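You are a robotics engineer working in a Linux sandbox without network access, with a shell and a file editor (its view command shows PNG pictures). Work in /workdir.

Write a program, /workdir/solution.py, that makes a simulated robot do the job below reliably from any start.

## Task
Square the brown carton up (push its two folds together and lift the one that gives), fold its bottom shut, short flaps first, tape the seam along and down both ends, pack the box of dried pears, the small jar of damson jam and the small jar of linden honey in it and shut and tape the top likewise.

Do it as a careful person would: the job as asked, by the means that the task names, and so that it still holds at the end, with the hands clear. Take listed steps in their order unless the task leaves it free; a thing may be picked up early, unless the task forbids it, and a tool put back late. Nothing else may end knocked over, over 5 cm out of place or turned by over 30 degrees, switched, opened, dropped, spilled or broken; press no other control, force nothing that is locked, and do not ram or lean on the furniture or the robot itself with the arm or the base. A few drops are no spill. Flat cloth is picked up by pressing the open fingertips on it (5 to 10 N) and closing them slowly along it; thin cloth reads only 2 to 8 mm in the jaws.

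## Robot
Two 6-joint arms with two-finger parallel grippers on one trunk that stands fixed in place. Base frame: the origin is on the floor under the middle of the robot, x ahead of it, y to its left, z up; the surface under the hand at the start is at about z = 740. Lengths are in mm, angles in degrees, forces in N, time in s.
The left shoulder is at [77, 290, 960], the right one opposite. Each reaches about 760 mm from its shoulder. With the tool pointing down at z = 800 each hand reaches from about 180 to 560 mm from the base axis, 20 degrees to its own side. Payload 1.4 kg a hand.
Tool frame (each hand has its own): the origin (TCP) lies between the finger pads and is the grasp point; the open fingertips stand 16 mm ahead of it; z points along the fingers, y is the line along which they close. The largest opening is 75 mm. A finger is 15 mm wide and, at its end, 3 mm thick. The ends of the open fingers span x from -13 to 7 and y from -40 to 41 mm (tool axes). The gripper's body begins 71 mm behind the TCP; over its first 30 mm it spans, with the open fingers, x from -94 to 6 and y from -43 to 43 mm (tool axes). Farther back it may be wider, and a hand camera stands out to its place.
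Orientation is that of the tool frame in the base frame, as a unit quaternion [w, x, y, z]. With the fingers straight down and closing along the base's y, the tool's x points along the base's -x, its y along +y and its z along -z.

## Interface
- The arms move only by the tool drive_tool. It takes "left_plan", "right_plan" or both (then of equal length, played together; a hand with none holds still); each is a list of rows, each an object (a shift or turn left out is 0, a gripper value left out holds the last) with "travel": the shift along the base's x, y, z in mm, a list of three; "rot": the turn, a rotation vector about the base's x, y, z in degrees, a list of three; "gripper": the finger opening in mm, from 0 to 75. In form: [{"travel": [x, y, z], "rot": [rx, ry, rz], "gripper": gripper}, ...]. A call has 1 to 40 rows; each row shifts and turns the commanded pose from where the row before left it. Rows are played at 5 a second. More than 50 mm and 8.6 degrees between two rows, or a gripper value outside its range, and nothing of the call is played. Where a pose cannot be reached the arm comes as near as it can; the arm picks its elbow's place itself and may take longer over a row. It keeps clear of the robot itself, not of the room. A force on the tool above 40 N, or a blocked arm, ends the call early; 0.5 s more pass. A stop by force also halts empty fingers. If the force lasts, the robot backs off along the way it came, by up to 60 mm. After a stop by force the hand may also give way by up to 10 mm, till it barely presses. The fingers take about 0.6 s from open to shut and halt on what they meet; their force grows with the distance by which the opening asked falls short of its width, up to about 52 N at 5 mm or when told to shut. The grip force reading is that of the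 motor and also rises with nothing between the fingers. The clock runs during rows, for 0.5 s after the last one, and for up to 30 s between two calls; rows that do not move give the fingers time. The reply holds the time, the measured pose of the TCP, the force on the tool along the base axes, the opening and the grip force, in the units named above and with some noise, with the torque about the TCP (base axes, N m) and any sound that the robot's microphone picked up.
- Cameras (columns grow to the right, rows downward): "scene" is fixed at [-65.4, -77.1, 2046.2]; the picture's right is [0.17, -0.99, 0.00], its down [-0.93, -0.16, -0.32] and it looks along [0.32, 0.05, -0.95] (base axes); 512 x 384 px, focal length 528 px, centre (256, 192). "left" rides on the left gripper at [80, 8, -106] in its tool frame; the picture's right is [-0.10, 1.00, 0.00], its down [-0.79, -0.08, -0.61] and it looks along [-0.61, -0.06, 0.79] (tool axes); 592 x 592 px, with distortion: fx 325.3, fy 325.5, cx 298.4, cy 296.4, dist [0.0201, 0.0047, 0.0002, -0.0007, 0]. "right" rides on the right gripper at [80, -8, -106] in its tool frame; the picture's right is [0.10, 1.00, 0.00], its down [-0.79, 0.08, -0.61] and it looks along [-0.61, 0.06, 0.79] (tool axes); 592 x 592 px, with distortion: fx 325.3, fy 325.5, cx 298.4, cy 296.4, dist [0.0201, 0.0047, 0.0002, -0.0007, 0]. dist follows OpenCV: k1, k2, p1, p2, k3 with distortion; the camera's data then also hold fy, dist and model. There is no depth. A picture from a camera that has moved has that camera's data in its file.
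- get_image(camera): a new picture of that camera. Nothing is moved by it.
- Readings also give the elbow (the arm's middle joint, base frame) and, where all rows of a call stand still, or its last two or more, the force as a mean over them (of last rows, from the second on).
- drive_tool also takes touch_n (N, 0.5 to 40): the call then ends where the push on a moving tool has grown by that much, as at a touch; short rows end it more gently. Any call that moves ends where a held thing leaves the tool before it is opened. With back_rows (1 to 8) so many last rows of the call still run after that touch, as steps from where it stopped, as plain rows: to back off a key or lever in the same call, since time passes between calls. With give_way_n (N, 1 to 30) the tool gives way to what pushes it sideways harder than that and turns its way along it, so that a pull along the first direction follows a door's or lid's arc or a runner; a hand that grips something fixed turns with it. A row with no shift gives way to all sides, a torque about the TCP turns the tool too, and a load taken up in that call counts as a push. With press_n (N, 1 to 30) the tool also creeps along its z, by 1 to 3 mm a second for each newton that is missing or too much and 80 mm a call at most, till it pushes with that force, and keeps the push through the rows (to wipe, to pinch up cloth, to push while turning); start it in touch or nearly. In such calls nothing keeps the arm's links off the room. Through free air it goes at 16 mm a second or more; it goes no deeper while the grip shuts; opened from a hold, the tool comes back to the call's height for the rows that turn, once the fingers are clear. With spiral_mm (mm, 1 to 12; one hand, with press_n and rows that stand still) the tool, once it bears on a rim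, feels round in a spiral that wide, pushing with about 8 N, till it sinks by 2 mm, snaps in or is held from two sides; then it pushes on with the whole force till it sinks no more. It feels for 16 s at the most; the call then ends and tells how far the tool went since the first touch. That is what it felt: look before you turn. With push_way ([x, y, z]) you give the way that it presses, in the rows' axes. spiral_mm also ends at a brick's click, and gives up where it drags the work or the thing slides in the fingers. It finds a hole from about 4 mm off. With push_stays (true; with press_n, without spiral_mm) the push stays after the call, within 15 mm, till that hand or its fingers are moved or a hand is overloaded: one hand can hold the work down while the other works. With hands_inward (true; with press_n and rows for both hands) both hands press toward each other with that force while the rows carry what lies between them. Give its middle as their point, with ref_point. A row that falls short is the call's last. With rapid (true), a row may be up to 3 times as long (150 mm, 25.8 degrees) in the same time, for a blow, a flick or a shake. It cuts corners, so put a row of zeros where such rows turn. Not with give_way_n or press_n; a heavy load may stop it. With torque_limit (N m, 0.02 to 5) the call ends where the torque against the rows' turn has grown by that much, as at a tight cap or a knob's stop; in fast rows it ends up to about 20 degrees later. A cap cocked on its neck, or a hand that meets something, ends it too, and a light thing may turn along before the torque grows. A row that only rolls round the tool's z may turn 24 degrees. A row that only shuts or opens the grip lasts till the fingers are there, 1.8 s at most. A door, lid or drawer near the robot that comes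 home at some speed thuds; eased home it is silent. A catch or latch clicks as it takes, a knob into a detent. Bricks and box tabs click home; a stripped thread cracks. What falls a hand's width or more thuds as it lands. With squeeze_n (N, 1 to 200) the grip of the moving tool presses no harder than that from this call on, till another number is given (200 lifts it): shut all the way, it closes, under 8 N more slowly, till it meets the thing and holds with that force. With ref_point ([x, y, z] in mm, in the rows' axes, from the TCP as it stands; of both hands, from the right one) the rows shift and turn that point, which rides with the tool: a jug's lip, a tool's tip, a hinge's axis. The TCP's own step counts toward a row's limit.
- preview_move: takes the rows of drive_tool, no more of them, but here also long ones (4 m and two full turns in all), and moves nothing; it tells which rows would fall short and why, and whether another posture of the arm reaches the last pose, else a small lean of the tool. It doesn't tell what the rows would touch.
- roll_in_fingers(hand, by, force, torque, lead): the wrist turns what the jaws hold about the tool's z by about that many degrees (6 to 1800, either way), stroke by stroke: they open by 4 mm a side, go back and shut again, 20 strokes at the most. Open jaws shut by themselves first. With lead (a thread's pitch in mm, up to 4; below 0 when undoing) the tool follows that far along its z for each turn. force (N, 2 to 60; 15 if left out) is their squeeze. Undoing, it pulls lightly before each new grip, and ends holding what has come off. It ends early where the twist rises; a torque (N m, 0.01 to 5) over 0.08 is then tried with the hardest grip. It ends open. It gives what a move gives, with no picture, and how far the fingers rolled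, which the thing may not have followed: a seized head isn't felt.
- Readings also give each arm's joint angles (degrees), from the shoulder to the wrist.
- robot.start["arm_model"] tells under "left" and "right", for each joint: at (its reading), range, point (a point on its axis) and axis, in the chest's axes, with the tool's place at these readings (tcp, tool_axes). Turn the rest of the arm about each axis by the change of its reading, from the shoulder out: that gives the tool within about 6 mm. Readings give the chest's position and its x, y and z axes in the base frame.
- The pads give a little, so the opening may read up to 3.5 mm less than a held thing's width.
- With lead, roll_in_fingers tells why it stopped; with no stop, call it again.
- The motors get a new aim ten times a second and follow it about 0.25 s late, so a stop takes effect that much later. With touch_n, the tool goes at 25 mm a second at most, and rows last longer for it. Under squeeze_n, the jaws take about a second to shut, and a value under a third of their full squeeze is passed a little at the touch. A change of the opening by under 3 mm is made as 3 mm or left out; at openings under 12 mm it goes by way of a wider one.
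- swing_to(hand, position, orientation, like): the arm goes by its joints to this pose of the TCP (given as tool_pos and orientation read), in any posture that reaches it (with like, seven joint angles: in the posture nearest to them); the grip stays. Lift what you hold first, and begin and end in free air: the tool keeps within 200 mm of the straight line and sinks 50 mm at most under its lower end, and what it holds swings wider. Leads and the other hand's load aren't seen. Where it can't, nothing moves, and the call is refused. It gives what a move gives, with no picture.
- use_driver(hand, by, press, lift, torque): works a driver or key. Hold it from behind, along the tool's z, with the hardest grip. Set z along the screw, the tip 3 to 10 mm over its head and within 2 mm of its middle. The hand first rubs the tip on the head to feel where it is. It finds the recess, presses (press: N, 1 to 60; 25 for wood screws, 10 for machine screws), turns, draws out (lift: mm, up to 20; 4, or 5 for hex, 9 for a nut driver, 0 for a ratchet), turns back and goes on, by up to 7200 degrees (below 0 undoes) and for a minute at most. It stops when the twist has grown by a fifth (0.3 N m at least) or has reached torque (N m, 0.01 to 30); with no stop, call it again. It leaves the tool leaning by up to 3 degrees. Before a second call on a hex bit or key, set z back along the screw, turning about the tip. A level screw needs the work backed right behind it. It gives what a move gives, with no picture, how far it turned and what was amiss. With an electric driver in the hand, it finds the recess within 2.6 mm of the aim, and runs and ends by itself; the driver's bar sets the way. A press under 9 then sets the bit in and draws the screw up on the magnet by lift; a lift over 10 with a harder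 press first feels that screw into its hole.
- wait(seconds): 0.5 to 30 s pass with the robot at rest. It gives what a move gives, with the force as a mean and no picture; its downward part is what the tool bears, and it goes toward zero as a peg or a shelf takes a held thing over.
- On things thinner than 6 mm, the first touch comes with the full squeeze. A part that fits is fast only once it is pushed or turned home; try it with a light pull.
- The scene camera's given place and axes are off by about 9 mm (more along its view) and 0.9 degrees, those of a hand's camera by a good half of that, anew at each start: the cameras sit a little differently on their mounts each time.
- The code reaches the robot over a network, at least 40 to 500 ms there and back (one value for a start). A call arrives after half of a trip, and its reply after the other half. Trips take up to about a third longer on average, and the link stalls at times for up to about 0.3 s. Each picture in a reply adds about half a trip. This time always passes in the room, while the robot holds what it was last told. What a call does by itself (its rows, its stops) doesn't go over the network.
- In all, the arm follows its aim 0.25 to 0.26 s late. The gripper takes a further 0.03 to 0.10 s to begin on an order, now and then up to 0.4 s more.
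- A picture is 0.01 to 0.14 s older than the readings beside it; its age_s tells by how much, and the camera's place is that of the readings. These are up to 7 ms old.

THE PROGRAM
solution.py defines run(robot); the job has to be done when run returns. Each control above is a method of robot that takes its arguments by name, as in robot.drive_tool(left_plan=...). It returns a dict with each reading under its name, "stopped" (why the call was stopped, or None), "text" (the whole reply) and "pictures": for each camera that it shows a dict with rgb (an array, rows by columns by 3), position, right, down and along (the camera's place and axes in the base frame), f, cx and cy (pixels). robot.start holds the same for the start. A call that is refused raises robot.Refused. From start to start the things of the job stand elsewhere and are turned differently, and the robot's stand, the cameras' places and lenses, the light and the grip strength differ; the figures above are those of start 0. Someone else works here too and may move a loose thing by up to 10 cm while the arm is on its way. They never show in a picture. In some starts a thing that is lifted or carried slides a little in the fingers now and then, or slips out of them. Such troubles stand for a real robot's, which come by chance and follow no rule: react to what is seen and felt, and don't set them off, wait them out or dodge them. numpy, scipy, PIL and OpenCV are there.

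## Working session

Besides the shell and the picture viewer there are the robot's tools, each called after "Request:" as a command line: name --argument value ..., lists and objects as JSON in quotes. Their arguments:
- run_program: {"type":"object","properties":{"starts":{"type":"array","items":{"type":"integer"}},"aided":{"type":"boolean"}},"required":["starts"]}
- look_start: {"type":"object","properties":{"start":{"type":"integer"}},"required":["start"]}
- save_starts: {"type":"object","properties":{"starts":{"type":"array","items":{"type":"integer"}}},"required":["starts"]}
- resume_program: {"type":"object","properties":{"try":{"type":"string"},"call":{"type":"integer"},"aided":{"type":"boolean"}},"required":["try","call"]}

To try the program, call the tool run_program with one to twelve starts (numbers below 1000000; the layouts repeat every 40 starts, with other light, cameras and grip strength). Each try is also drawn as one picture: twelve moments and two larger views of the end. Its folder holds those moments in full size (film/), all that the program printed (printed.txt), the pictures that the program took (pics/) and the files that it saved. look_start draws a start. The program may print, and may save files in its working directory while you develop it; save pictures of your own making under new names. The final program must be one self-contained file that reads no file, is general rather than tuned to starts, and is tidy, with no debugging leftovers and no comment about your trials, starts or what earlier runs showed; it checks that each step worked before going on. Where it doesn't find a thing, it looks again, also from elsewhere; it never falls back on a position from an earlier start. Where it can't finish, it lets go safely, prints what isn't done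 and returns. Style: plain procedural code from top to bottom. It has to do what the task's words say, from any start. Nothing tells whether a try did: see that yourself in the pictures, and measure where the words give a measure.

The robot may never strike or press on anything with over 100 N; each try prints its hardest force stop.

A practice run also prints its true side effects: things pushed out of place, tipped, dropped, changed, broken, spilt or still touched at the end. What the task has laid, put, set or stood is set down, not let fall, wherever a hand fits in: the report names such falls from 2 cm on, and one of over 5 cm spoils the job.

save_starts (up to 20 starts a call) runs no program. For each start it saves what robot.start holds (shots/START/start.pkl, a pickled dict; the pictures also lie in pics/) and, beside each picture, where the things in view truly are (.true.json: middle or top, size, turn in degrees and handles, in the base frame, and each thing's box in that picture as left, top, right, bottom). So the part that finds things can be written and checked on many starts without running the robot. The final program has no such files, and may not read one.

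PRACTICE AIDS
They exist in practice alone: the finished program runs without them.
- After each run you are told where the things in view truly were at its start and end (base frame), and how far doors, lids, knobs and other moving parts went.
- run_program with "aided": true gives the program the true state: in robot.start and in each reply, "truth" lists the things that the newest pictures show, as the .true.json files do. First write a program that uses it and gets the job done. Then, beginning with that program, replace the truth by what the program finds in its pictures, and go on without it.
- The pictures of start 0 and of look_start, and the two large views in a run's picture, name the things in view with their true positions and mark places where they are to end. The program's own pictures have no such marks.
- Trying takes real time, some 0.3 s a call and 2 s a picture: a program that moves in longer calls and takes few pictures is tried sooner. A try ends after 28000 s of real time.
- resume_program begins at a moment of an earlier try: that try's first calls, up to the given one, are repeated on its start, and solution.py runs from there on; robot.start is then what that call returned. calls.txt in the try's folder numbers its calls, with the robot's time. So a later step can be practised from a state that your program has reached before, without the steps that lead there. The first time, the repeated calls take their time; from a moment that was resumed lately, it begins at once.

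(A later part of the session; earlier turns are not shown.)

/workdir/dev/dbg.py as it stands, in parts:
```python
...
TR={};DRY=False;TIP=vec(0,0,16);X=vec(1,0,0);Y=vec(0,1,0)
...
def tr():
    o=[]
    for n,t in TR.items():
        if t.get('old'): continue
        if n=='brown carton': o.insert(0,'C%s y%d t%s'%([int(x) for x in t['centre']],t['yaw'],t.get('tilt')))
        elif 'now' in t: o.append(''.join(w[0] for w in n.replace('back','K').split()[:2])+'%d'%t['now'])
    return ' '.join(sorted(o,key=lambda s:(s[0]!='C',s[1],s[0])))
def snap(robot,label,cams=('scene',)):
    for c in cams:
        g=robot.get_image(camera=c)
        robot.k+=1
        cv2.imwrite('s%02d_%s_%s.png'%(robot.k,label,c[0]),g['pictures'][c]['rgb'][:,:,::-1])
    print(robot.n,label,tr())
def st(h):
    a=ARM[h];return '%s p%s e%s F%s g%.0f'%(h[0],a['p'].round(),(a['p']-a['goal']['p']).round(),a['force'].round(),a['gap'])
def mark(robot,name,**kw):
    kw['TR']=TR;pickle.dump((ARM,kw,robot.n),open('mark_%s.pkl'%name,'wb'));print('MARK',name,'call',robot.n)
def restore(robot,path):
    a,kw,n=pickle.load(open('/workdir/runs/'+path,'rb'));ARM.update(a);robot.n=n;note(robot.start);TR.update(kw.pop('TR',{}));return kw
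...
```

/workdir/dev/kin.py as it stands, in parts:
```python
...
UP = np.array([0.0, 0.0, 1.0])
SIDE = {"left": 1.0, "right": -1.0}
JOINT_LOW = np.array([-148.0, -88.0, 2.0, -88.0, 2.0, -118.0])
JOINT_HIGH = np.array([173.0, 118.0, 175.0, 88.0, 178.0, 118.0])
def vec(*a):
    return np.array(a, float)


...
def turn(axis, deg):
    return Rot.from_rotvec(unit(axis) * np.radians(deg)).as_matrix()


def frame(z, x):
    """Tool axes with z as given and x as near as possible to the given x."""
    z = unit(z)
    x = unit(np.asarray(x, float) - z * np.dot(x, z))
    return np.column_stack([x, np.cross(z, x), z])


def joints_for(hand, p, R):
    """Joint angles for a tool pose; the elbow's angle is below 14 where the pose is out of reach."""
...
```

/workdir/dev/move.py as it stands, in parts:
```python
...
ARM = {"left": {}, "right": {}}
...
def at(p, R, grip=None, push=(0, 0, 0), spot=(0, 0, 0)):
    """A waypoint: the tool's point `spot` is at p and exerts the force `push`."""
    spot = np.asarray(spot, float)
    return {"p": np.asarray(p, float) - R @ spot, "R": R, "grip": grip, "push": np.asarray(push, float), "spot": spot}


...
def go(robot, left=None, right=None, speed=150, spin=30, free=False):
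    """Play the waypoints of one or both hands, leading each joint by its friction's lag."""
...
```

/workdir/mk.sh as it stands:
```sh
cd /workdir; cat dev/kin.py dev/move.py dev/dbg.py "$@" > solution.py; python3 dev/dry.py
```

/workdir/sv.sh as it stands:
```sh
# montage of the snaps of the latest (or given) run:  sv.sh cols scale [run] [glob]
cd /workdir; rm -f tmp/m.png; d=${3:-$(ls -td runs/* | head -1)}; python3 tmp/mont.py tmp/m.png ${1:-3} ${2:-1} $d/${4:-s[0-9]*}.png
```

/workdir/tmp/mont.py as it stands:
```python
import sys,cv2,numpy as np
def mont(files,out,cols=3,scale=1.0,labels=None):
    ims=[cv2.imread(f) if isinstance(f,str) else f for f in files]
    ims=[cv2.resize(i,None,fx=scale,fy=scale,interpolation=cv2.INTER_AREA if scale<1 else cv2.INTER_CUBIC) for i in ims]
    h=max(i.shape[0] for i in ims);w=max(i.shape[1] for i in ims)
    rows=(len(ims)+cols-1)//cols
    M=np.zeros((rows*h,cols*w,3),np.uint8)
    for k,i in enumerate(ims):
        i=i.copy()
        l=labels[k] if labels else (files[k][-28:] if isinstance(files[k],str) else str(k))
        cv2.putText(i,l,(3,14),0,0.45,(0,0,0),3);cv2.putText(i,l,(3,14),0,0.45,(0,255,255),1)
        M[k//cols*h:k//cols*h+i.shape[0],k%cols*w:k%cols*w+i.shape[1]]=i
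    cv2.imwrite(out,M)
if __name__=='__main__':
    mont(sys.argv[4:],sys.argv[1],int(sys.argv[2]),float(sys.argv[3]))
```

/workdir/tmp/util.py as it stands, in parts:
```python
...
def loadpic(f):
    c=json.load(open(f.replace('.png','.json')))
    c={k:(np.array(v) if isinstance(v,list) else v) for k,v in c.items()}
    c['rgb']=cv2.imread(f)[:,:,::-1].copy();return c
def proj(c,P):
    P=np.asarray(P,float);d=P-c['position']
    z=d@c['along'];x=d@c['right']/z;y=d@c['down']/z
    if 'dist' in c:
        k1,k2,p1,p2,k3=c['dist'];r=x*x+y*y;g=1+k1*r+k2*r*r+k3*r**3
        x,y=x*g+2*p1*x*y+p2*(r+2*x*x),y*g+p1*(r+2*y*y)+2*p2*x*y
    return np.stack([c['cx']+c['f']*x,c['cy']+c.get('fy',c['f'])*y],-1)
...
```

View /workdir/tmp/m.png

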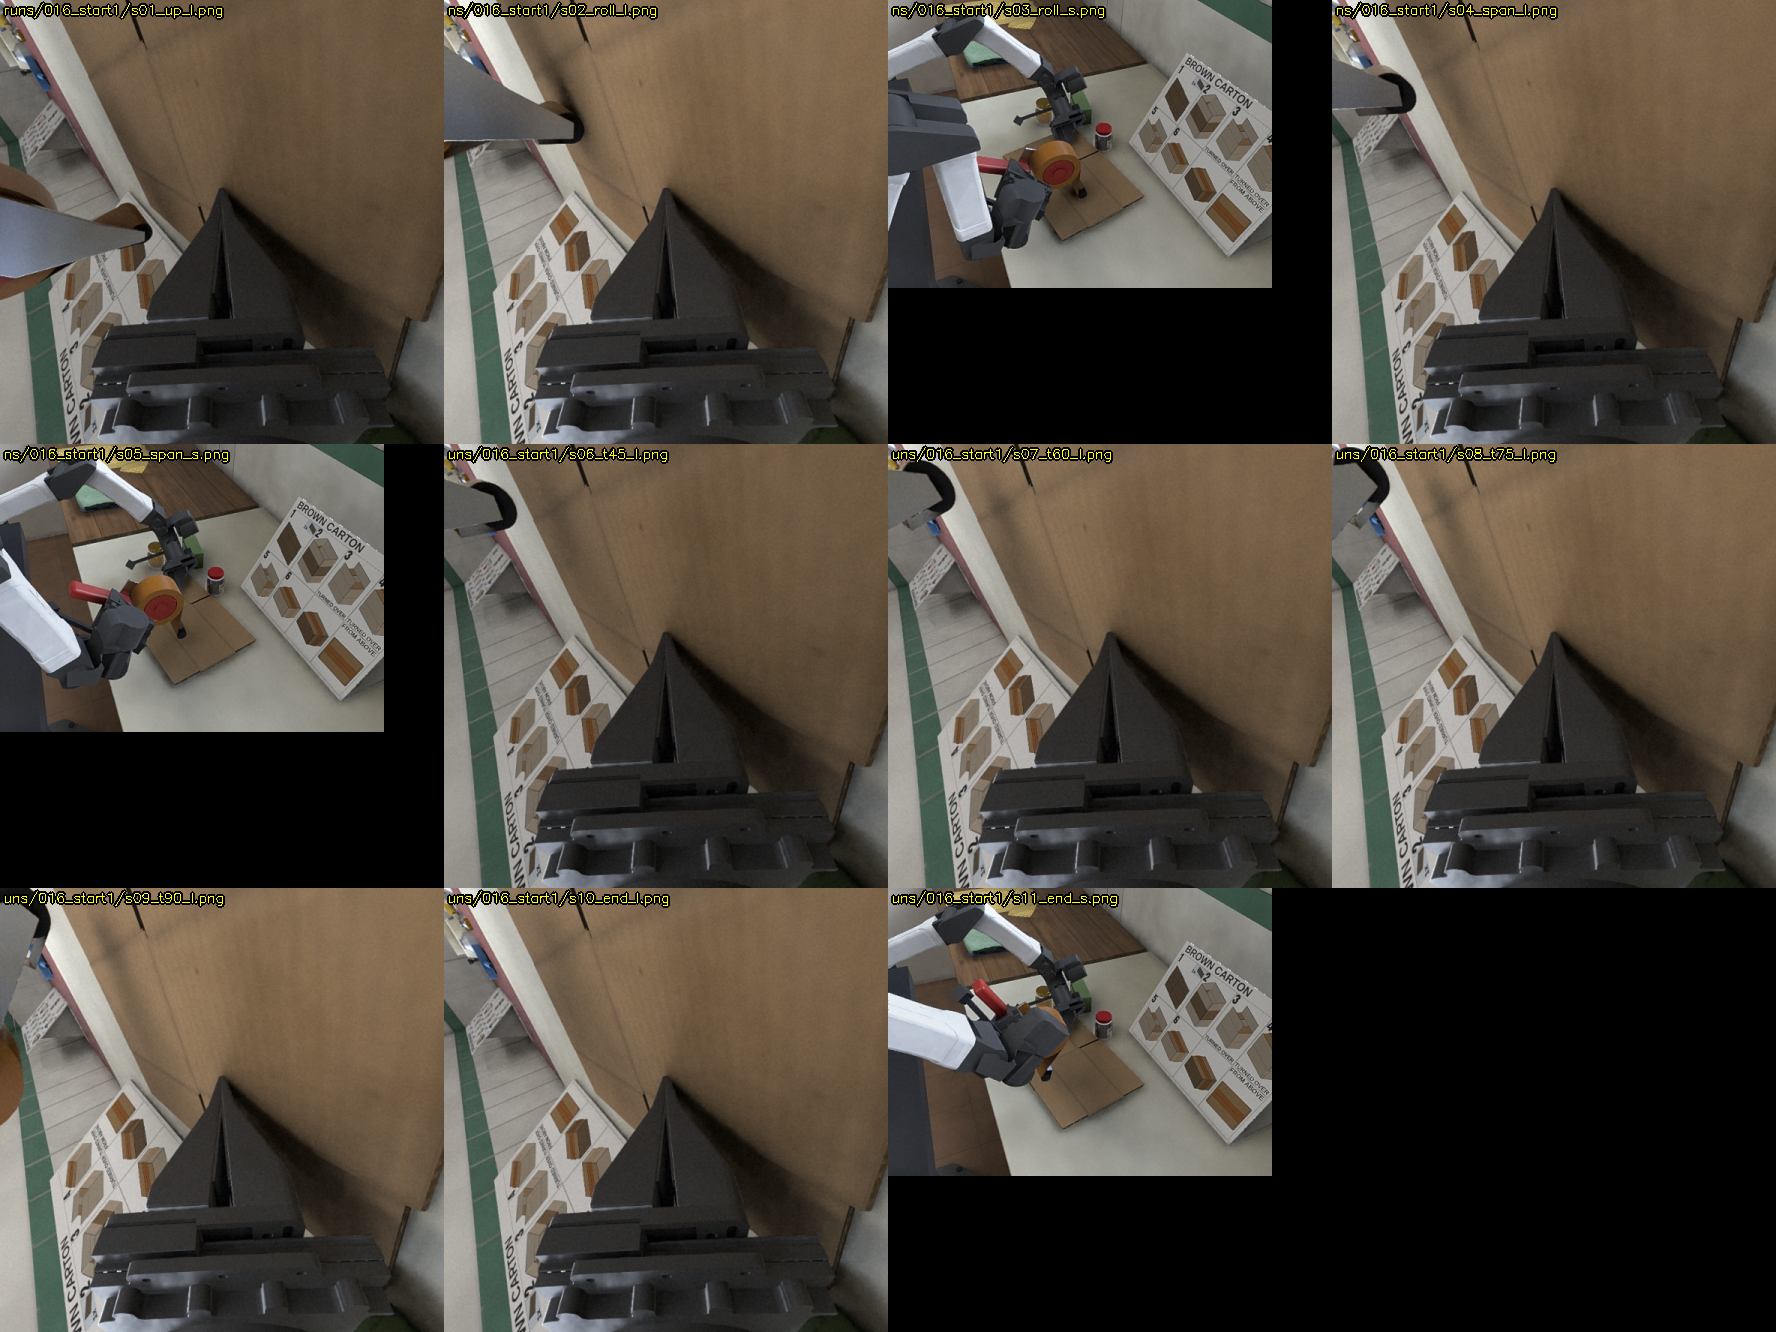

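```bash
cd /workdir && sed -n '22,36p' runs/016_start1/calls.txt | cut -c1-100; cat > dev/x2.py <<'E'
def main(robot):
    k=restore(robot,'016_start1/mark_b.pkl');Rg=k['Rg'];roller=k['roller']
    L=frame((-0.1,-0.85,-0.5),-X)
    up=lambda h,d:at(ARM[h]['goal']['p']+d*UP,ARM[h]['goal']['R'])
    h=turn(UP,11)[:,0];c=vec(500,57,0)
    go(robot,left=[up('left',30),at((430,110,790),L,spot=TIP),at((430,105,750),L,push=-6*UP,spot=TIP)])
    U=lambda t:turn(UP,11)@turn(Y,t)@turn(X,90)@Rg.T
    def rp(): return ARM['right']['p']+ARM['right']['R']@roller
    def mv(x,z,t,push=(0,0,0),**kw):
        go(robot,right=at(c+x*h+z*UP,U(t),spot=roller,push=push),speed=40,spin=20,**kw);print(x,z,t,rp().round(),ARM['right']['force'],robot.last['right_wrist_torque'],ARM['left']['force'])
    mv(30,790,30,free=True)
    mv(30,765,30,-10*UP)
    snap(robot,'on',('left',));print(TR['red tape gun'])
    for x in (0,-30,-50): mv(x,765,30,-10*UP)
    snap(robot,'roll',('left',))
    mv(-50,800,30)
    snap(robot,'span',('left','scene'))
    mv(30,800,10)
    mv(30,765,10,-8*UP)
    for x in (0,-20): mv(x,765,15,-8*UP)
    mv(-20,800,20)
    snap(robot,'span',('left',))
E
./mk.sh dev/x2.py
```

```text
22 34.2 s drive_tool
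23 37.2 s drive_tool
24 38.6 s drive_tool
25 41.7 s drive_tool
26 45.7 s drive_tool
27 48.7 s drive_tool
28 52.1 s drive_tool
29 54.4 s drive_tool
30 56.2 s drive_tool
31 59.9 s drive_tool
32 66.4 s drive_tool
33 68.3 s drive_tool
34 68.8 s get_image
35 70.8 s drive_tool
36 72.4 s drive_tool
line 228 line 248 line 240 line 146 Trouble('the right hand cannot reach [336.  28. 863.] (joints [ 29.  49. 139. -90.  44.  93.])')
dry left [ 5. 55. 63. 26. 28. -1.] [13. 71. 86. 43. 45. 27.] t=16
dry right [  6.  19. 124. -63.  29.  93.] [ 32.  42. 153. -43.  46. 109.] t=16
```

```bash
cd /workdir && sed -i 's/mv(30,800,10)/mv(40,800,40)/; s/mv(30,765,10,-8\*UP)/mv(40,765,42,-8*UP)/; s/mv(x,765,15,-8\*UP)/mv(x,765,42,-8*UP)/; s/mv(-20,800,20)/mv(-20,800,30)/' dev/x2.py; ./mk.sh dev/x2.py
```

```text
dry left [ 5. 55. 63. 26. 28. -1.] [13. 71. 86. 43. 45. 27.] t=26
dry right [  6.  19. 117. -63.  29.  93.] [ 32.  42. 153. -23.  46. 110.] t=26
```

Request:
resume_program --try "016_start1" --call 33 --aided true

```text
start 1: the program ran to its end; ended at 101 s after 17 calls; force stops 0; side effects: parcel gun is still touched; parcel honey is still touched; picture: runs/017_start1/film.png
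truly, at the start (base frame, mm): brown carton middle [446.0, -31.0, 742.0], turned -75.0 degrees; box of dried pears middle [648.0, 197.0, 770.0], turned -98.0 degrees; brown carton inside top [403.0, -43.0, 813.0], turned -75.0 degrees; small jar of damson jam middle [620.0, 29.0, 776.0], turned 70.0 degrees; small jar of linden honey middle [533.0, 219.0, 776.0], turned -125.0 degrees; brown carton front bottom flap middle [363.0, -54.0, 742.0], turned to 0.0 degrees (shut 90.0, open 0.0); brown carton left bottom flap middle [359.0, -24.0, 748.0], turned to 0.0 degrees (shut 90.0, open 0.0); brown carton back bottom flap middle [399.0, -189.0, 751.0], turned to 0.0 degrees (shut 90.0, open 0.0); brown carton left wall middle [438.0, -2.0, 748.0], turned to 2.0 degrees (shut 90.0, open 0.0); brown carton right bottom flap middle [411.0, -217.0, 744.0], turned to -0.0 degrees (shut 90.0, open 0.0); brown carton back wall middle [482.0, -167.0, 751.0], turned to 178.0 degrees (shut 90.0, open 0.0); brown carton right wall middle [490.0, -196.0, 744.0], turned to 2.0 degrees (shut 90.0, open 0.0); brown carton left top flap middle [518.0, 19.0, 748.0], turned to 0.0 degrees (shut 90.0, open 0.0); brown carton front top flap middle [529.0, -9.0, 742.0], turned to 0.0 degrees (shut 90.0, open 0.0); brown carton back top flap middle [566.0, -144.0, 751.0], turned to 0.0 degrees (shut 90.0, open 0.0); brown carton right top flap middle [570.0, -174.0, 744.0], turned to -0.0 degrees (shut 90.0, open 0.0)
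truly, at the end (base frame, mm): brown carton middle [505.0, 28.0, 742.0], turned -79.0 degrees; box of dried pears middle [648.0, 197.0, 770.0], turned -98.0 degrees; brown carton inside top [461.0, 20.0, 813.0], turned -79.0 degrees; small jar of damson jam middle [653.0, 37.0, 776.0], turned 69.0 degrees; small jar of linden honey middle [538.0, 213.0, 779.0], turned -119.0 degrees; brown carton left bottom flap middle [418.0, 42.0, 748.0], turned to 0.3 degrees (shut 90.0, open 0.0); brown carton left wall middle [499.0, 58.0, 748.0], turned to 2.0 degrees (shut 90.0, open 0.0); red tape gun middle [384.0, 28.0, 903.0], turned 11.0 degrees; brown carton front bottom flap middle [420.0, 12.0, 742.0], turned to 0.0 degrees (shut 90.0, open 0.0); brown carton left top flap middle [580.0, 73.0, 748.0], turned to 0.0 degrees (shut 90.0, open 0.0); brown carton front top flap middle [590.0, 45.0, 742.0], turned to 0.0 degrees (shut 90.0, open 0.0); brown carton back bottom flap middle [447.0, -125.0, 751.0], turned to 0.0 degrees (shut 90.0, open 0.0); brown carton back wall middle [531.0, -109.0, 751.0], turned to 178.0 degrees (shut 90.0, open 0.0); brown carton right bottom flap middle [456.0, -154.0, 744.0], turned to -0.0 degrees (shut 90.0, open 0.0); brown carton right wall middle [537.0, -139.0, 744.0], turned to 2.0 degrees (shut 90.0, open 0.0); brown carton back top flap middle [616.0, -93.0, 751.0], turned to 0.0 degrees (shut 90.0, open 0.0)
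truly, parts that move: brown carton front bottom flap turns from 90 (shut) to 0 (open) degrees: 0 at the start, 0 to 0 on the way, 0 at the end; brown carton left bottom flap turns from 90 (shut) to 0 (open) degrees: 0 at the start, 0 to 0.4 on the way, 0.3 at the end; brown carton back bottom flap turns from 90 (shut) to 0 (open) degrees: 0 at the start, 0 to 0 on the way, 0 at the end; brown carton left wall turns from 90 (shut) to 0 (open) degrees: 2 at the start, 2 to 2 on the way, 2 at the end; brown carton right bottom flap turns from 90 (shut) to 0 (open) degrees: -0 at the start, -0 to -0 on the way, -0 at the end; brown carton back wall turns from 90 (shut) to 0 (open) degrees: 178 at the start, 178 to 178 on the way, 178 at the end; brown carton right wall turns from 90 (shut) to 0 (open) degrees: 2 at the start, 2 to 2 on the way, 2 at the end; brown carton left top flap turns from 90 (shut) to 0 (open) degrees: 0 at the start, 0 to 0 on the way, 0 at the end
30 790 30 [529.  62. 790.] [ 0.6  0.3 -3.6] [-0.11, 0.4, 0.06] [-5.8 -1.9 12.1]
30 765 30 [532.  64. 766.] [-1.7 -1.8  7.5] [0.0, -1.21, -0.06] [-6.2 -0.9 12.7]
38 on C[505, 28, 742] y-79 t0 Kb0 fb0 lb0 rb0 Kt0 ft0 lt0 Kw178 lw2 rw2
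{'name': 'red tape gun', 'centre': [436.0, 40.0, 878.0], 'size': [307.0, 125.0, 58.0], 'yaw': 11.0, 'tilt': 91, 'foot_top_z': [745.0, 1011.0], 'handles': [[349.0, 23.0, 912.0]]}
0 765 30 [504.  52. 766.] [2.6 0.8 3.7] [0.16, -1.25, 0.13] [-6.2 -1.7 12. ]
-30 765 30 [473.  46. 766.] [1.3 0.5 3.1] [0.12, -1.32, 0.17] [-5.4 -2.4 12.5]
-50 765 30 [454.  42. 764.] [2.4 0.3 3.6] [0.17, -1.29, 0.15] [-5.9 -2.3 12.5]
42 roll C[505, 28, 742] y-79 t0 Kb0 fb0 lb0 rb0 Kt0 ft0 lt0 Kw178 lw2 rw2
-50 800 30 [451.  42. 794.] [ 0.5  0.  -6.5] [-0.02, 0.34, 0.0] [-6.3 -1.2 13.8]
45 span C[505, 28, 742] y-79 t0 Kb0 fb0 lb0 rb0 Kt0 ft0 lt0 Kw178 lw2 rw2
40 800 40 [542.  65. 803.] [-5.1 -1.4 -2.1] [-0.11, 0.18, -0.04] [-5.2 -2.6 13. ]
40 765 42 [539.  69. 770.] [-2.8 -1.   6.8] [-0.05, -0.71, -0.09] [-5.4 -1.4 10.8]
0 765 42 [508.  56. 770.] [2.7 0.4 1.7] [0.1, -0.83, 0.16] [-5.6 -1.6 13.7]
-20 765 42 [489.  52. 770.] [2.8 0.1 2.3] [0.06, -0.82, 0.09] [-6.4 -1.2 12.5]
-20 800 30 [479.  49. 792.] [ 2.8  1.4 -6. ] [-0.09, 0.49, 0.05] [-6.3 -2.2 12.4]
51 span C[505, 28, 742] y-79 t0 Kb0 fb0 lb0 rb0 Kt0 ft0 lt0 Kw178 lw2 rw2
```

```bash
cd /workdir && ./sv.sh 3 0.75
```

```text
(no output)
```

View /workdir/tmp/m.png

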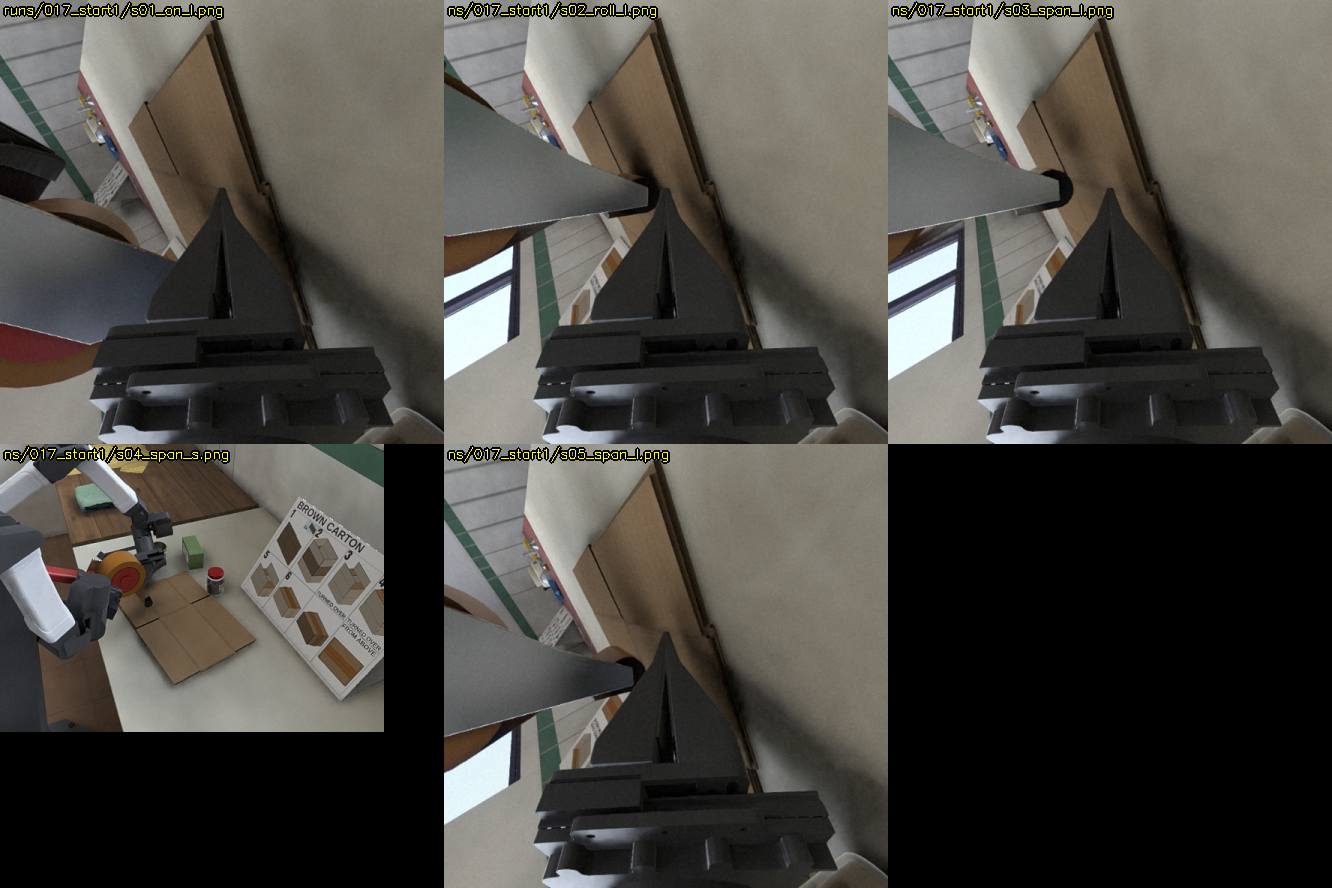

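```bash
cd /workdir; python3 -c "
import cv2
i=cv2.imread('runs/017_start1/film.png');print(i.shape);h=i.shape[0];cv2.imwrite('tmp/m.png',i[int(h*0.58):])"
```

```text
(1000, 1280, 3)
```

View /workdir/tmp/m.png

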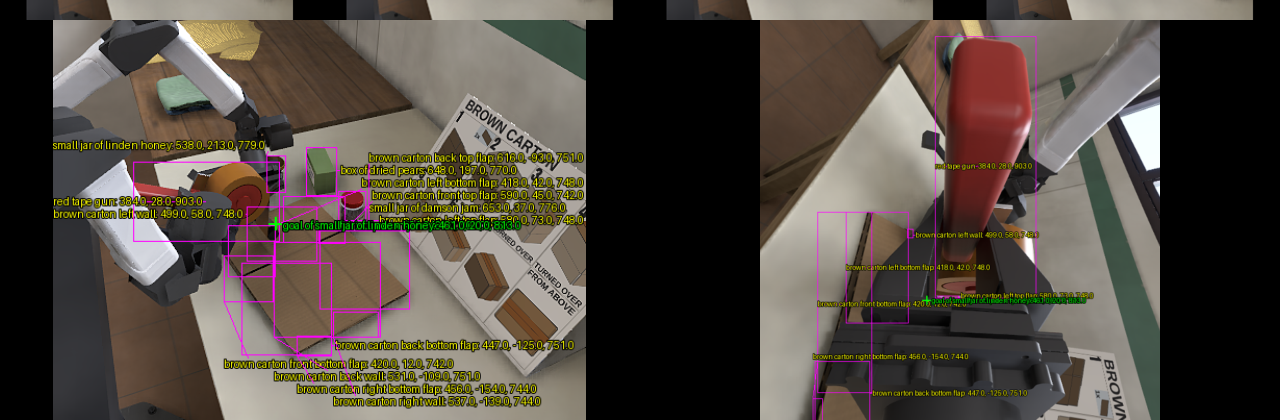

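```bash
cd /workdir && python3 - <<'E'
import sys;sys.path.insert(0,'tmp')
from util import *
ims=[];lab=[]
sc=[]
for s in range(40):
    c=loadpic(f'shots/{s}/pics/000_scene.png')
    P=np.array([[x,y,z] for x in(-50,50,150) for y in(-200,0,200) for z in(900,1100,1300)])
    m=proj(c,P);ok=((m[:,0]>0)&(m[:,0]<512)&(m[:,1]>0)&(m[:,1]<384)&((P-c['position'])@c['along']>0)).mean()
    sc.append((ok,s,c['position'].round()))
sc.sort(key=lambda t:-t[0]);print([(round(a,2),b,list(map(int,p))) for a,b,p in sc[:12]])
for ok,s,p in sc[:6]:
    c=loadpic(f'shots/{s}/pics/000_scene.png');im=c['rgb'][:,:,::-1].copy()
    for z,col in((900,(0,255,0)),(1200,(255,0,255))):
        m=proj(c,[[140,-350,z],[140,350,z],[0,350,z],[0,-350,z]]).astype(np.int32);cv2.polylines(im,[m],True,col,1)
    ims.append(im);lab.append(str(s))
mont(ims,'tmp/m.png',3,1,lab)
E
```

```text
[(np.float64(1.0), 0, [-65, -77, 2046]), (np.float64(1.0), 5, [227, 119, 1837]), (np.float64(0.89), 11, [-56, -899, 1757]), (np.float64(0.89), 24, [105, -466, 2026]), (np.float64(0.89), 38, [-20, 316, 2095]), (np.float64(0.85), 19, [58, -195, 2105]), (np.float64(0.85), 29, [139, -270, 2151]), (np.float64(0.81), 2, [244, 274, 1798]), (np.float64(0.81), 17, [146, -1000, 1689]), (np.float64(0.81), 27, [162, 260, 1823]), (np.float64(0.81), 32, [122, -218, 1872]), (np.float64(0.81), 34, [170, 327, 2057])]
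```

View /workdir/tmp/m.png

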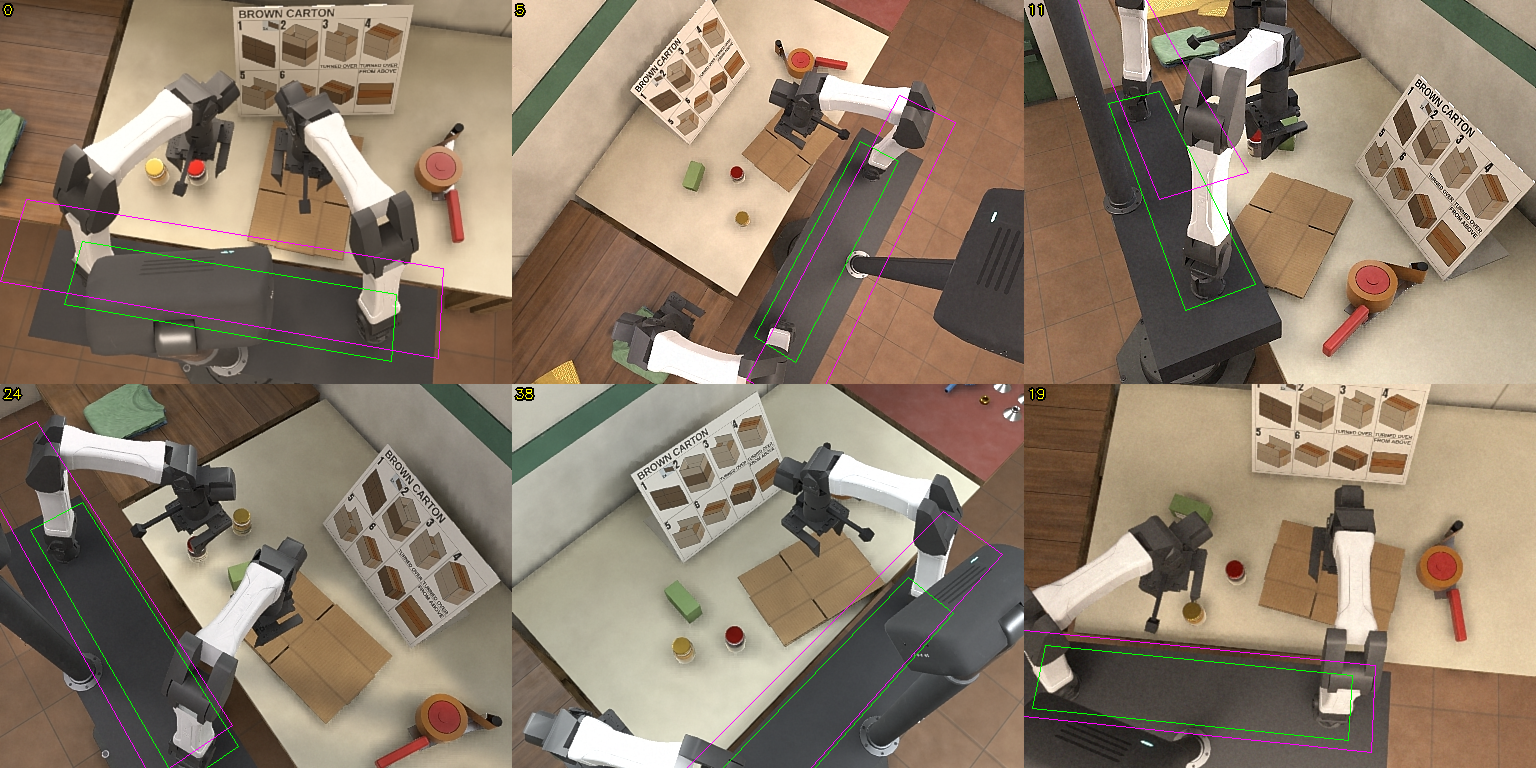

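```bash
cd /workdir; cat > tmp/t3.py <<'E'
import sys;sys.path.insert(0,'/workdir/dev')
from kin import *
np.set_printoptions(precision=0,suppress=True,linewidth=170)
X=vec(1,0,0);Y=vec(0,1,0)
def gun(tilt):
    G=frame((np.tan(np.radians(tilt)),0,-1),-X);P=vec(-55,-18,-22)-G@vec(0,0,16)
    return G,G.T@(vec(141.5,-50.5,0)-P)
HP=np.array([[100,0,-115,20],[-44,0,-166,45],[-94,43,-70,5],[-94,-43,-70,5]],float)
def margin(tilt,psi,cx,cy,P,v=False):
    G,ro=gun(tilt);m=99
    for H in(841,911):
        for s,z,t in[(112,-45,P[0]),(112,12,P[1]),(0,12,P[2]),(-112,12,P[3]),(-112,-45,P[4])]:
            R=turn(UP,psi)@turn(Y,t)@turn(X,90)@G;p=vec(cx,cy,H+z)+s*turn(UP,psi)[:,0]-R@ro
            q=joints_for('right',p,R)
            k=min((q-JOINT_LOW-vec(0,0,30,0,0,0)).min(),(JOINT_HIGH-q).min())
            pts=p+HP[:,:3]@R.T
            c=(np.maximum(pts[:,0]-155,pts[:,2]-895)-HP[:,3]).min()/3
            m=min(m,k,c)
            if v:print(H,s,z,t,p,q,round(c*3))
    return m
if __name__=='__main__':
  for P in[(80,70,45,35,30),(110,90,45,20,0),(125,100,45,0,-25)]:
    print(P)
    for cx in(400,460):
      for psi in(-120,-90,-60,-30,0,30):
        b=max((round(margin(t,psi,cx,cy,P)),t,cy) for t in(-15,0,15,30,45) for cy in(-300,-200,-100,0,100))
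        print(' ',cx,psi,b,end=';')
      print()
E
python3 tmp/t3.py
```

```text
(80, 70, 45, 35, 30)
  400 -120 (-52, 0, -100);  400 -90 (-40, -15, 100);  400 -60 (-26, 15, -300);  400 -30 (-25, 30, -100);  400 0 (-7, 30, 0);  400 30 (-52, 0, 100);
  460 -120 (-49, -15, -300);  460 -90 (-43, -15, 0);  460 -60 (-24, 30, -300);  460 -30 (-11, 30, -200);  460 0 (-2, 30, 0);  460 30 (-117, 45, -200);
(110, 90, 45, 20, 0)
  400 -120 (-62, 0, -100);  400 -90 (-47, 30, -300);  400 -60 (-37, 45, -300);  400 -30 (-37, 30, -100);  400 0 (-36, -15, 100);  400 30 (-99, 0, 100);
  460 -120 (-57, 15, -300);  460 -90 (-51, 30, -300);  460 -60 (-36, 30, -300);  460 -30 (-37, 30, -100);  460 0 (-53, -15, 0);  460 30 (-181, -15, -200);
(125, 100, 45, 0, -25)
  400 -120 (-64, 0, -300);  400 -90 (-41, -15, -300);  400 -60 (-36, -15, -200);  400 -30 (-51, -15, 100);  400 0 (-45, -15, 100);  400 30 (-128, -15, 0);
  460 -120 (-51, 15, -300);  460 -90 (-43, -15, -300);  460 -60 (-37, -15, -200);  460 -30 (-37, -15, 0);  460 0 (-53, -15, 0);  460 30 (-193, -15, 0);
```

```bash
cd /workdir && python3 - <<'E'
import sys;sys.path.insert(0,'tmp')
from t3 import *
P=(80,70,45,35,30)
for a in[(30,0,460,0),(30,-30,460,-100),(15,-90,460,-200),(45,10,460,0)]:
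    print(a);margin(*a,P,v=True)
E
```

```text
(30, 0, 460, 0)
841 112 -45 80 [ 568.    8. 1003.] [ 16.  52.  55.  40.  36. 117.] 361
841 112 12 70 [ 533.    8. 1056.] [ 17.  37.  71.  30.  39. 116.] 308
841 0 12 45 [ 338.    8. 1021.] [ 30.  -3. 140. -22.  55. 116.] 112
841 -112 12 35 [199.   8. 997.] [ 54. -26. 167. -34.  80. 118.] 52
841 -112 -45 30 [187.   8. 926.] [ 58.  12. 177. -84.  85. 115.] 9
911 112 -45 80 [ 568.    8. 1073.] [ 16.  56.  32.  59.  36. 117.] 361
911 112 12 70 [ 533.    8. 1126.] [ 17.  38.  53.  47.  39. 116.] 317
911 0 12 45 [ 338.    8. 1091.] [ 30. -10. 129.  -3.  55. 116.] 181
911 -112 12 35 [ 199.    8. 1067.] [ 54. -38. 154.  -9.  80. 118.] 105
911 -112 -45 30 [187.   8. 996.] [ 58. -28. 170. -38.  85. 115.] 46
(30, -30, 460, -100)
841 112 -45 80 [ 558. -147. 1003.] [  2.  23. 105.   5.  46. 136.] 268
841 112 12 70 [ 527. -129. 1056.] [  5.  11. 110.   5.  53. 133.] 231
841 0 12 45 [ 359.  -32. 1021.] [ 37. -15. 151. -26.  89. 130.] 112
841 -112 12 35 [238.  37. 997.] [ 73. -12. 158. -35. 127. 134.] 36
841 -112 -45 30 [228.  43. 926.] [ 77.  14. 163. -68. 132. 130.] 9
911 112 -45 80 [ 558. -147. 1073.] [  2.  19.  94.  20.  46. 136.] 268
911 112 12 70 [ 527. -129. 1126.] [  5.   9.  97.  21.  53. 133.] 231
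911 0 12 45 [ 359.  -32. 1091.] [ 37. -22. 139.  -6.  89. 130.] 147
911 -112 12 35 [ 238.   37. 1067.] [ 73. -24. 147. -12. 127. 134.] 105
911 -112 -45 30 [228.  43. 996.] [ 77. -10. 158. -39. 132. 130.] 36
(15, -90, 460, -200)
841 112 -45 80 [ 467. -309.  999.] [ -2.  -1. 159. -53.  90. 170.] 95
841 112 12 70 [ 467. -274. 1053.] [  6. -14. 152. -35. 101. 162.] 113
841 0 12 45 [ 467.  -81. 1018.] [ 43.  11. 137. -41. 142. 148.] 95
841 -112 12 35 [467.  58. 995.] [ 57.  33. 110. -30. 158. 145.] 95
841 -112 -45 30 [467.  70. 924.] [ 58.  45. 109. -42. 159. 139.] 95
911 112 -45 80 [ 467. -309. 1069.] [ -2. -17. 150. -28.  90. 170.] 130
911 112 12 70 [ 467. -274. 1123.] [  6. -22. 140. -14. 101. 162.] 183
911 0 12 45 [ 467.  -81. 1088.] [ 43.   1. 129. -23. 142. 148.] 148
911 -112 12 35 [ 467.   58. 1065.] [ 57.  25. 104. -16. 158. 145.] 125
911 -112 -45 30 [467.  70. 994.] [ 58.  35. 107. -30. 159. 139.] 95
(45, 10, 460, 0)
841 112 -45 80 [ 564.   29. 1006.] [ 19.  68. -11.  79.  47. 102.] 365
841 112 12 70 [ 529.   23. 1059.] [ 20.  49.  39.  64.  49. 103.] 304
841 0 12 45 [ 336.  -11. 1023.] [ 29.  -8. 134.  -0.  59. 105.] 144
841 -112 12 35 [199. -35. 999.] [ 48. -46. 164.  -4.  79. 111.] 54
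841 -112 -45 30 [187. -37. 928.] [ 53. -25. 182. -46.  84. 110.] 31
911 112 -45 80 [ 564.   29. 1076.] [ 19.  62. -41.  86.  47. 102.] 365
911 112 12 70 [ 529.   23. 1129.] [ 20.  54. -12.  83.  49. 103.] 325
911 0 12 45 [ 336.  -11. 1093.] [ 29. -12. 121.  17.  59. 105.] 178
911 -112 12 35 [ 199.  -35. 1069.] [ 48. -48. 149.  14.  79. 111.] 124
911 -112 -45 30 [187. -37. 998.] [ 53. -51. 168.  -7.  84. 110.] 52
```

```bash
cd /workdir; cat > dev/x2.py <<'E'
def main(robot):
    k=restore(robot,'014_start1/mark_a.pkl');A=k['A'];a=k['a']
    L=ARM['left']['goal']['R'];D=frame((0.2,0,-1),-X)
    def pair(c,t,half,f=0,g=60):
        o={}
        for h,s in SIDE.items():
            R=turn(Y,t-90)@frame((0,-s*0.8,-0.6),(0,-s,0.5))
            o[h]=at(c+s*half*Y,R,g,push=-s*f*Y,spot=TIP)
        return o
    def both(*ps,**kw):
        go(robot,left=[p['left'] for p in ps],right=[p['right'] for p in ps],**kw);print(st('left'),st('right'),tr())
    c=vec(411,-23,813);d=vec(440,0,862)
    go(robot,left=[at(A-40*a+10*UP,L,spot=TIP),at(A-40*a+130*UP,L,spot=TIP)],right=at((420,-220,900),D),free=True)
    both(pair(c+60*UP,25,135),pair(c,25,125),free=True)
    both(pair(c,25,102),pair(c,25,102,4),speed=40)
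    both(pair(c+80*UP,25,102,4),speed=80)
    both(pair(d+40*UP,115,102,4),speed=80)
    snap(robot,'turned')
    both(pair(d-3*UP,115,102,4),speed=40)
    both(pair(d-3*UP,115,102),pair(d,115,130),speed=40)
    snap(robot,'stand')
    for n,t in TR.items():
        if 'pivot' in t: print(n,t['centre'],t['pivot'])
    mark(robot,'a')
    def fold(t,r=55):
        o={}
        for h,s in SIDE.items():
            R=frame((0.4,-s*0.5,-0.8),-X)
            o[h]=at(vec(440,s*100,908)+turn(X,s*t)@vec(0,s*5,r),R,0,spot=TIP)
        return o
    both(fold(-50,70),fold(-15),free=True)
    for t in (30,60,90): both(fold(t-15),fold(t),speed=40)
    both(fold(60),fold(30),speed=40)
    both(fold(60),fold(90),fold(105),fold(120),speed=40)
    snap(robot,'short')
    both(fold(90),fold(60),fold(30,80),speed=40)
    snap(robot,'short',('scene','right'))
    mark(robot,'b')
E
./mk.sh dev/x2.py
```

```text
dry left [ -1.   8.  81. -86.  29.  11.] [ 24.  54. 150.  73.  73. 100.] t=36
dry right [ -7.   9.  81. -81.  31.  11.] [ 24.  52. 150.  73.  97.  96.] t=36
```

Request:
resume_program --try "014_start1" --call 93 --aided true

```text
start 1: the program ran to its end; ended at 210 s after 19 calls; force stops 0; side effects: none; picture: runs/018_start1/film.png
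truly, at the start (base frame, mm): brown carton middle [446.0, -31.0, 742.0], turned -75.0 degrees; box of dried pears middle [648.0, 197.0, 770.0], turned -98.0 degrees; brown carton inside top [403.0, -43.0, 813.0], turned -75.0 degrees; small jar of damson jam middle [620.0, 29.0, 776.0], turned 70.0 degrees; small jar of linden honey middle [533.0, 219.0, 776.0], turned -125.0 degrees; brown carton front bottom flap middle [363.0, -54.0, 742.0], turned to 0.0 degrees (shut 90.0, open 0.0); brown carton left bottom flap middle [359.0, -24.0, 748.0], turned to 0.0 degrees (shut 90.0, open 0.0); brown carton back bottom flap middle [399.0, -189.0, 751.0], turned to 0.0 degrees (shut 90.0, open 0.0); brown carton left wall middle [438.0, -2.0, 748.0], turned to 2.0 degrees (shut 90.0, open 0.0); brown carton right bottom flap middle [411.0, -217.0, 744.0], turned to -0.0 degrees (shut 90.0, open 0.0); brown carton back wall middle [482.0, -167.0, 751.0], turned to 178.0 degrees (shut 90.0, open 0.0); brown carton right wall middle [490.0, -196.0, 744.0], turned to 2.0 degrees (shut 90.0, open 0.0); brown carton left top flap middle [518.0, 19.0, 748.0], turned to 0.0 degrees (shut 90.0, open 0.0); brown carton front top flap middle [529.0, -9.0, 742.0], turned to 0.0 degrees (shut 90.0, open 0.0); brown carton back top flap middle [566.0, -144.0, 751.0], turned to 0.0 degrees (shut 90.0, open 0.0); brown carton right top flap middle [570.0, -174.0, 744.0], turned to -0.0 degrees (shut 90.0, open 0.0)
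truly, at the end (base frame, mm): brown carton middle [358.0, 46.0, 742.0], turned -102.0 degrees; box of dried pears middle [648.0, 197.0, 770.0], turned -98.0 degrees; small jar of damson jam middle [620.0, 29.0, 776.0], turned 70.0 degrees; small jar of linden honey middle [543.0, 214.0, 776.0], turned -122.0 degrees; brown carton back top flap middle [429.0, -37.0, 868.0], turned to 1.6 degrees (shut 90.0, open 0.0); brown carton back wall middle [344.0, -18.0, 869.0], turned to 117.8 degrees (shut 90.0, open 0.0); brown carton left top flap middle [454.0, 95.0, 806.0], turned to 1.2 degrees (shut 90.0, open 0.0); brown carton right top flap middle [410.0, -103.0, 805.0], turned to -0.0 degrees (shut 90.0, open 0.0); brown carton left wall middle [373.0, 113.0, 807.0], turned to 62.2 degrees (shut 90.0, open 0.0); brown carton right wall middle [330.0, -86.0, 805.0], turned to 62.2 degrees (shut 90.0, open 0.0); brown carton back bottom flap middle [260.0, 0.0, 869.0], turned to 0.1 degrees (shut 90.0, open 0.0); brown carton left bottom flap middle [293.0, 131.0, 806.0], turned to 0.0 degrees (shut 90.0, open 0.0); brown carton front top flap middle [443.0, 27.0, 742.0], turned to 0.6 degrees (shut 90.0, open 0.0); brown carton right bottom flap middle [249.0, -68.0, 805.0], turned to 0.0 degrees (shut 90.0, open 0.0); brown carton front bottom flap middle [274.0, 64.0, 742.0], turned to 1.2 degrees (shut 90.0, open 0.0); carton leaflet middle [840.0, -185.0, 873.0], turned -86.0 degrees
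truly, parts that move: brown carton front bottom flap turns from 90 (shut) to 0 (open) degrees: 0 at the start, 0 to 1.2 on the way, 1.2 at the end; brown carton left bottom flap turns from 90 (shut) to 0 (open) degrees: 0 at the start, 0 to 0 on the way, 0 at the end; brown carton back bottom flap turns from 90 (shut) to 0 (open) degrees: 0 at the start, 0 to 0.1 on the way, 0.1 at the end; brown carton left wall turns from 90 (shut) to 0 (open) degrees: 2 at the start, 2 to 88.3 on the way, 62.2 at the end; brown carton right bottom flap turns from 90 (shut) to 0 (open) degrees: -0 at the start, -0 to -0 on the way, 0 at the end; brown carton back wall turns from 90 (shut) to 0 (open) degrees: 178 at the start, 91.7 to 178 on the way, 117.8 at the end; brown carton right wall turns from 90 (shut) to 0 (open) degrees: 2 at the start, 2 to 88.3 on the way, 62.2 at the end; brown carton left top flap turns from 90 (shut) to 0 (open) degrees: 0 at the start, 0 to 1.2 on the way, 1.2 at the end
e[ 0. -9.  6.] F[ 0. -0.  1.] g60 r p[ 447. -104.  879.] e[ 3. 11. 12.] F[ 1. -1.  3.] g60 C[376, 33, 742] y-101 t1 Kb0 fb1 lb0 rb0 Kt2 ft0 lt1 rt0 Kw131 lw48 rw48
l p[449. 142. 874.] e[ 5. -1.  3.] F[-5. -1.  1.] g60 r p[ 448. -140.  875.] e[4. 3. 4.] F[-6.  2.  1.] g60 C[376, 33, 742] y-101 t0 Kb0 fb1 lb0 rb0 Kt1 ft0 lt1 rt0 Kw117 lw62 rw62
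102 stand C[376, 33, 742] y-101 t0 Kb0 fb1 lb0 rb0 Kt1 ft0 lt1 rt0 Kw117 lw62 rw62
left wall [389.0, 100.0, 807.0] [382.0, 67.0, 868.0]
right wall [349.0, -99.0, 805.0] [356.0, -65.0, 743.0]
left top flap [470.0, 83.0, 806.0] [435.0, 91.0, 807.0]
left bottom flap [308.0, 117.0, 806.0] [343.0, 110.0, 807.0]
right top flap [430.0, -115.0, 805.0] [395.0, -108.0, 805.0]
right bottom flap [268.0, -83.0, 805.0] [303.0, -90.0, 805.0]
front top flap [460.0, 16.0, 742.0] [425.0, 23.0, 742.0]
front bottom flap [291.0, 50.0, 742.0] [326.0, 43.0, 742.0]
back wall [363.0, -31.0, 869.0] [343.0, -129.0, 867.0]
back top flap [447.0, -48.0, 868.0] [412.0, -41.0, 869.0]
back bottom flap [278.0, -14.0, 869.0] [313.0, -21.0, 869.0]
MARK a call 102
l p[433. 125. 972.] e[-1. -2. -0.] F[-3.  1. -0.] g0 r p[ 434. -126.  974.] e[-0.  1.  2.] F[-3. -2. -1.] g0 C[358, 46, 742] y-102 t0 Kb0 fb1 lb0 rb0 Kt1 ft0 lt1 rt0 Kw117 lw62 rw62
l p[437.  83. 974.] e[ 4. -1.  4.] F[-4.  1. -1.] g0 r p[435. -86. 974.] e[ 1. -1.  3.] F[-3. -2. -1.] g0 C[358, 46, 742] y-102 t0 Kb0 fb1 lb0 rb0 Kt1 ft0 lt1 rt0 Kw117 lw62 rw62
l p[439.  62. 959.] e[ 6. -1.  6.] F[ 0. -0.  1.] g0 r p[437. -62. 958.] e[3. 1. 6.] F[ 1. -1.  2.] g0 C[358, 46, 742] y-102 t0 Kb0 fb1 lb0 rb0 Kt1 ft0 lt1 rt0 Kw117 lw62 rw62
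l p[439.  52. 932.] e[ 6. -0.  6.] F[0. 1. 1.] g0 r p[437. -52. 930.] e[3. 1. 5.] F[0. 0. 2.] g0 C[358, 46, 742] y-102 t0 Kb0 fb1 lb0 rb0 Kt1 ft0 lt1 rt0 Kw117 lw62 rw62
l p[440.  84. 975.] e[ 7. -1.  4.] F[ 0. -1. -2.] g0 r p[439. -83. 974.] e[5. 2. 3.] F[ 0.  1. -2.] g0 C[358, 46, 742] y-102 t0 Kb0 fb1 lb0 rb0 Kt1 ft0 lt1 rt0 Kw117 lw62 rw62
l p[439.  57. 902.] e[ 5. -1.  5.] F[-1. -0.  2.] g0 r p[437. -56. 902.] e[3. 1. 5.] F[-0.  1.  2.] g0 C[358, 46, 742] y-102 t0 Kb0 fb1 lb0 rb0 Kt1 ft0 lt1 rt0 Kw117 lw62 rw62
109 short C[358, 46, 742] y-102 t0 Kb0 fb1 lb0 rb0 Kt1 ft0 lt1 rt0 Kw117 lw62 rw62
l p[441.  71. 996.] e[ 7. -1.  4.] F[ 0. -1. -2.] g0 r p[438. -68. 996.] e[5. 4. 4.] F[-1.  1. -2.] g0 C[358, 46, 742] y-102 t0 Kb0 fb1 lb0 rb0 Kt1 ft0 lt1 rt0 Kw117 lw62 rw62
112 short C[358, 46, 742] y-102 t0 Kb0 fb1 lb0 rb0 Kt1 ft0 lt1 rt0 Kw117 lw62 rw62
MARK b call 112
```

```bash
cd /workdir && ./sv.sh 4 0.8; head -8 $(ls -td runs/* | head -1)/printed.txt
```

```text
l p[396. 113. 807.] e[ -6.  -2. -10.] F[-1.  0.  2.] g60 r p[ 397. -159.  812.] e[-5.  2. -5.] F[-0. -1.  2.] g60 C[411, -23, 742] y-91 t0 Kb0 fb0 lb0 rb0 Kt0 ft0 lt1 rt0 Kw91 lw88 rw88
l p[406.  94. 818.] e[3. 3. 1.] F[-1.  7.  3.] g60 r p[ 406. -141.  819.] e[ 4. -3.  2.] F[ 0. -6.  2.] g60 C[416, -23, 742] y-90 t0 Kb0 fb0 lb0 rb0 Kt0 ft0 lt1 rt0 Kw91 lw88 rw88
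l p[406.  94. 903.] e[3. 2. 6.] F[ 2.  5. -2.] g60 r p[ 410. -141.  906.] e[ 8. -3.  9.] F[ 2. -5. -2.] g60 C[393, -24, 824] y-90 t27 Kb0 fb0 lb0 rb0 Kt0 ft0 lt1 rt0 Kw92 lw87 rw87
l p[446. 105. 915.] e[ 2. -9.  4.] F[-4. -0.  1.] g60 r p[ 447. -106.  916.] e[3. 9. 5.] F[-4.  1.  0.] g60 C[376, 33, 742] y-101 t0 Kb0 fb1 lb0 rb0 Kt0 ft0 lt1 rt0 Kw107 lw72 rw72
99 turned C[376, 33, 742] y-101 t0 Kb0 fb1 lb0 rb0 Kt0 ft0 lt1 rt0 Kw107 lw72 rw72
l p[444. 106. 873.] e[ 0. -9.  6.] F[ 0. -0.  1.] g60 r p[ 447. -104.  879.] e[ 3. 11. 12.] F[ 1. -1.  3.] g60 C[376, 33, 742] y-101 t1 Kb0 fb1 lb0 rb0 Kt2 ft0 lt1 rt0 Kw131 lw48 rw48
l p[449. 142. 874.] e[ 5. -1.  3.] F[-5. -1.  1.] g60 r p[ 448. -140.  875.] e[4. 3. 4.] F[-6.  2.  1.] g60 C[376, 33, 742] y-101 t0 Kb0 fb1 lb0 rb0 Kt1 ft0 lt1 rt0 Kw117 lw62 rw62
102 stand C[376, 33, 742] y-101 t0 Kb0 fb1 lb0 rb0 Kt1 ft0 lt1 rt0 Kw117 lw62 rw62
```

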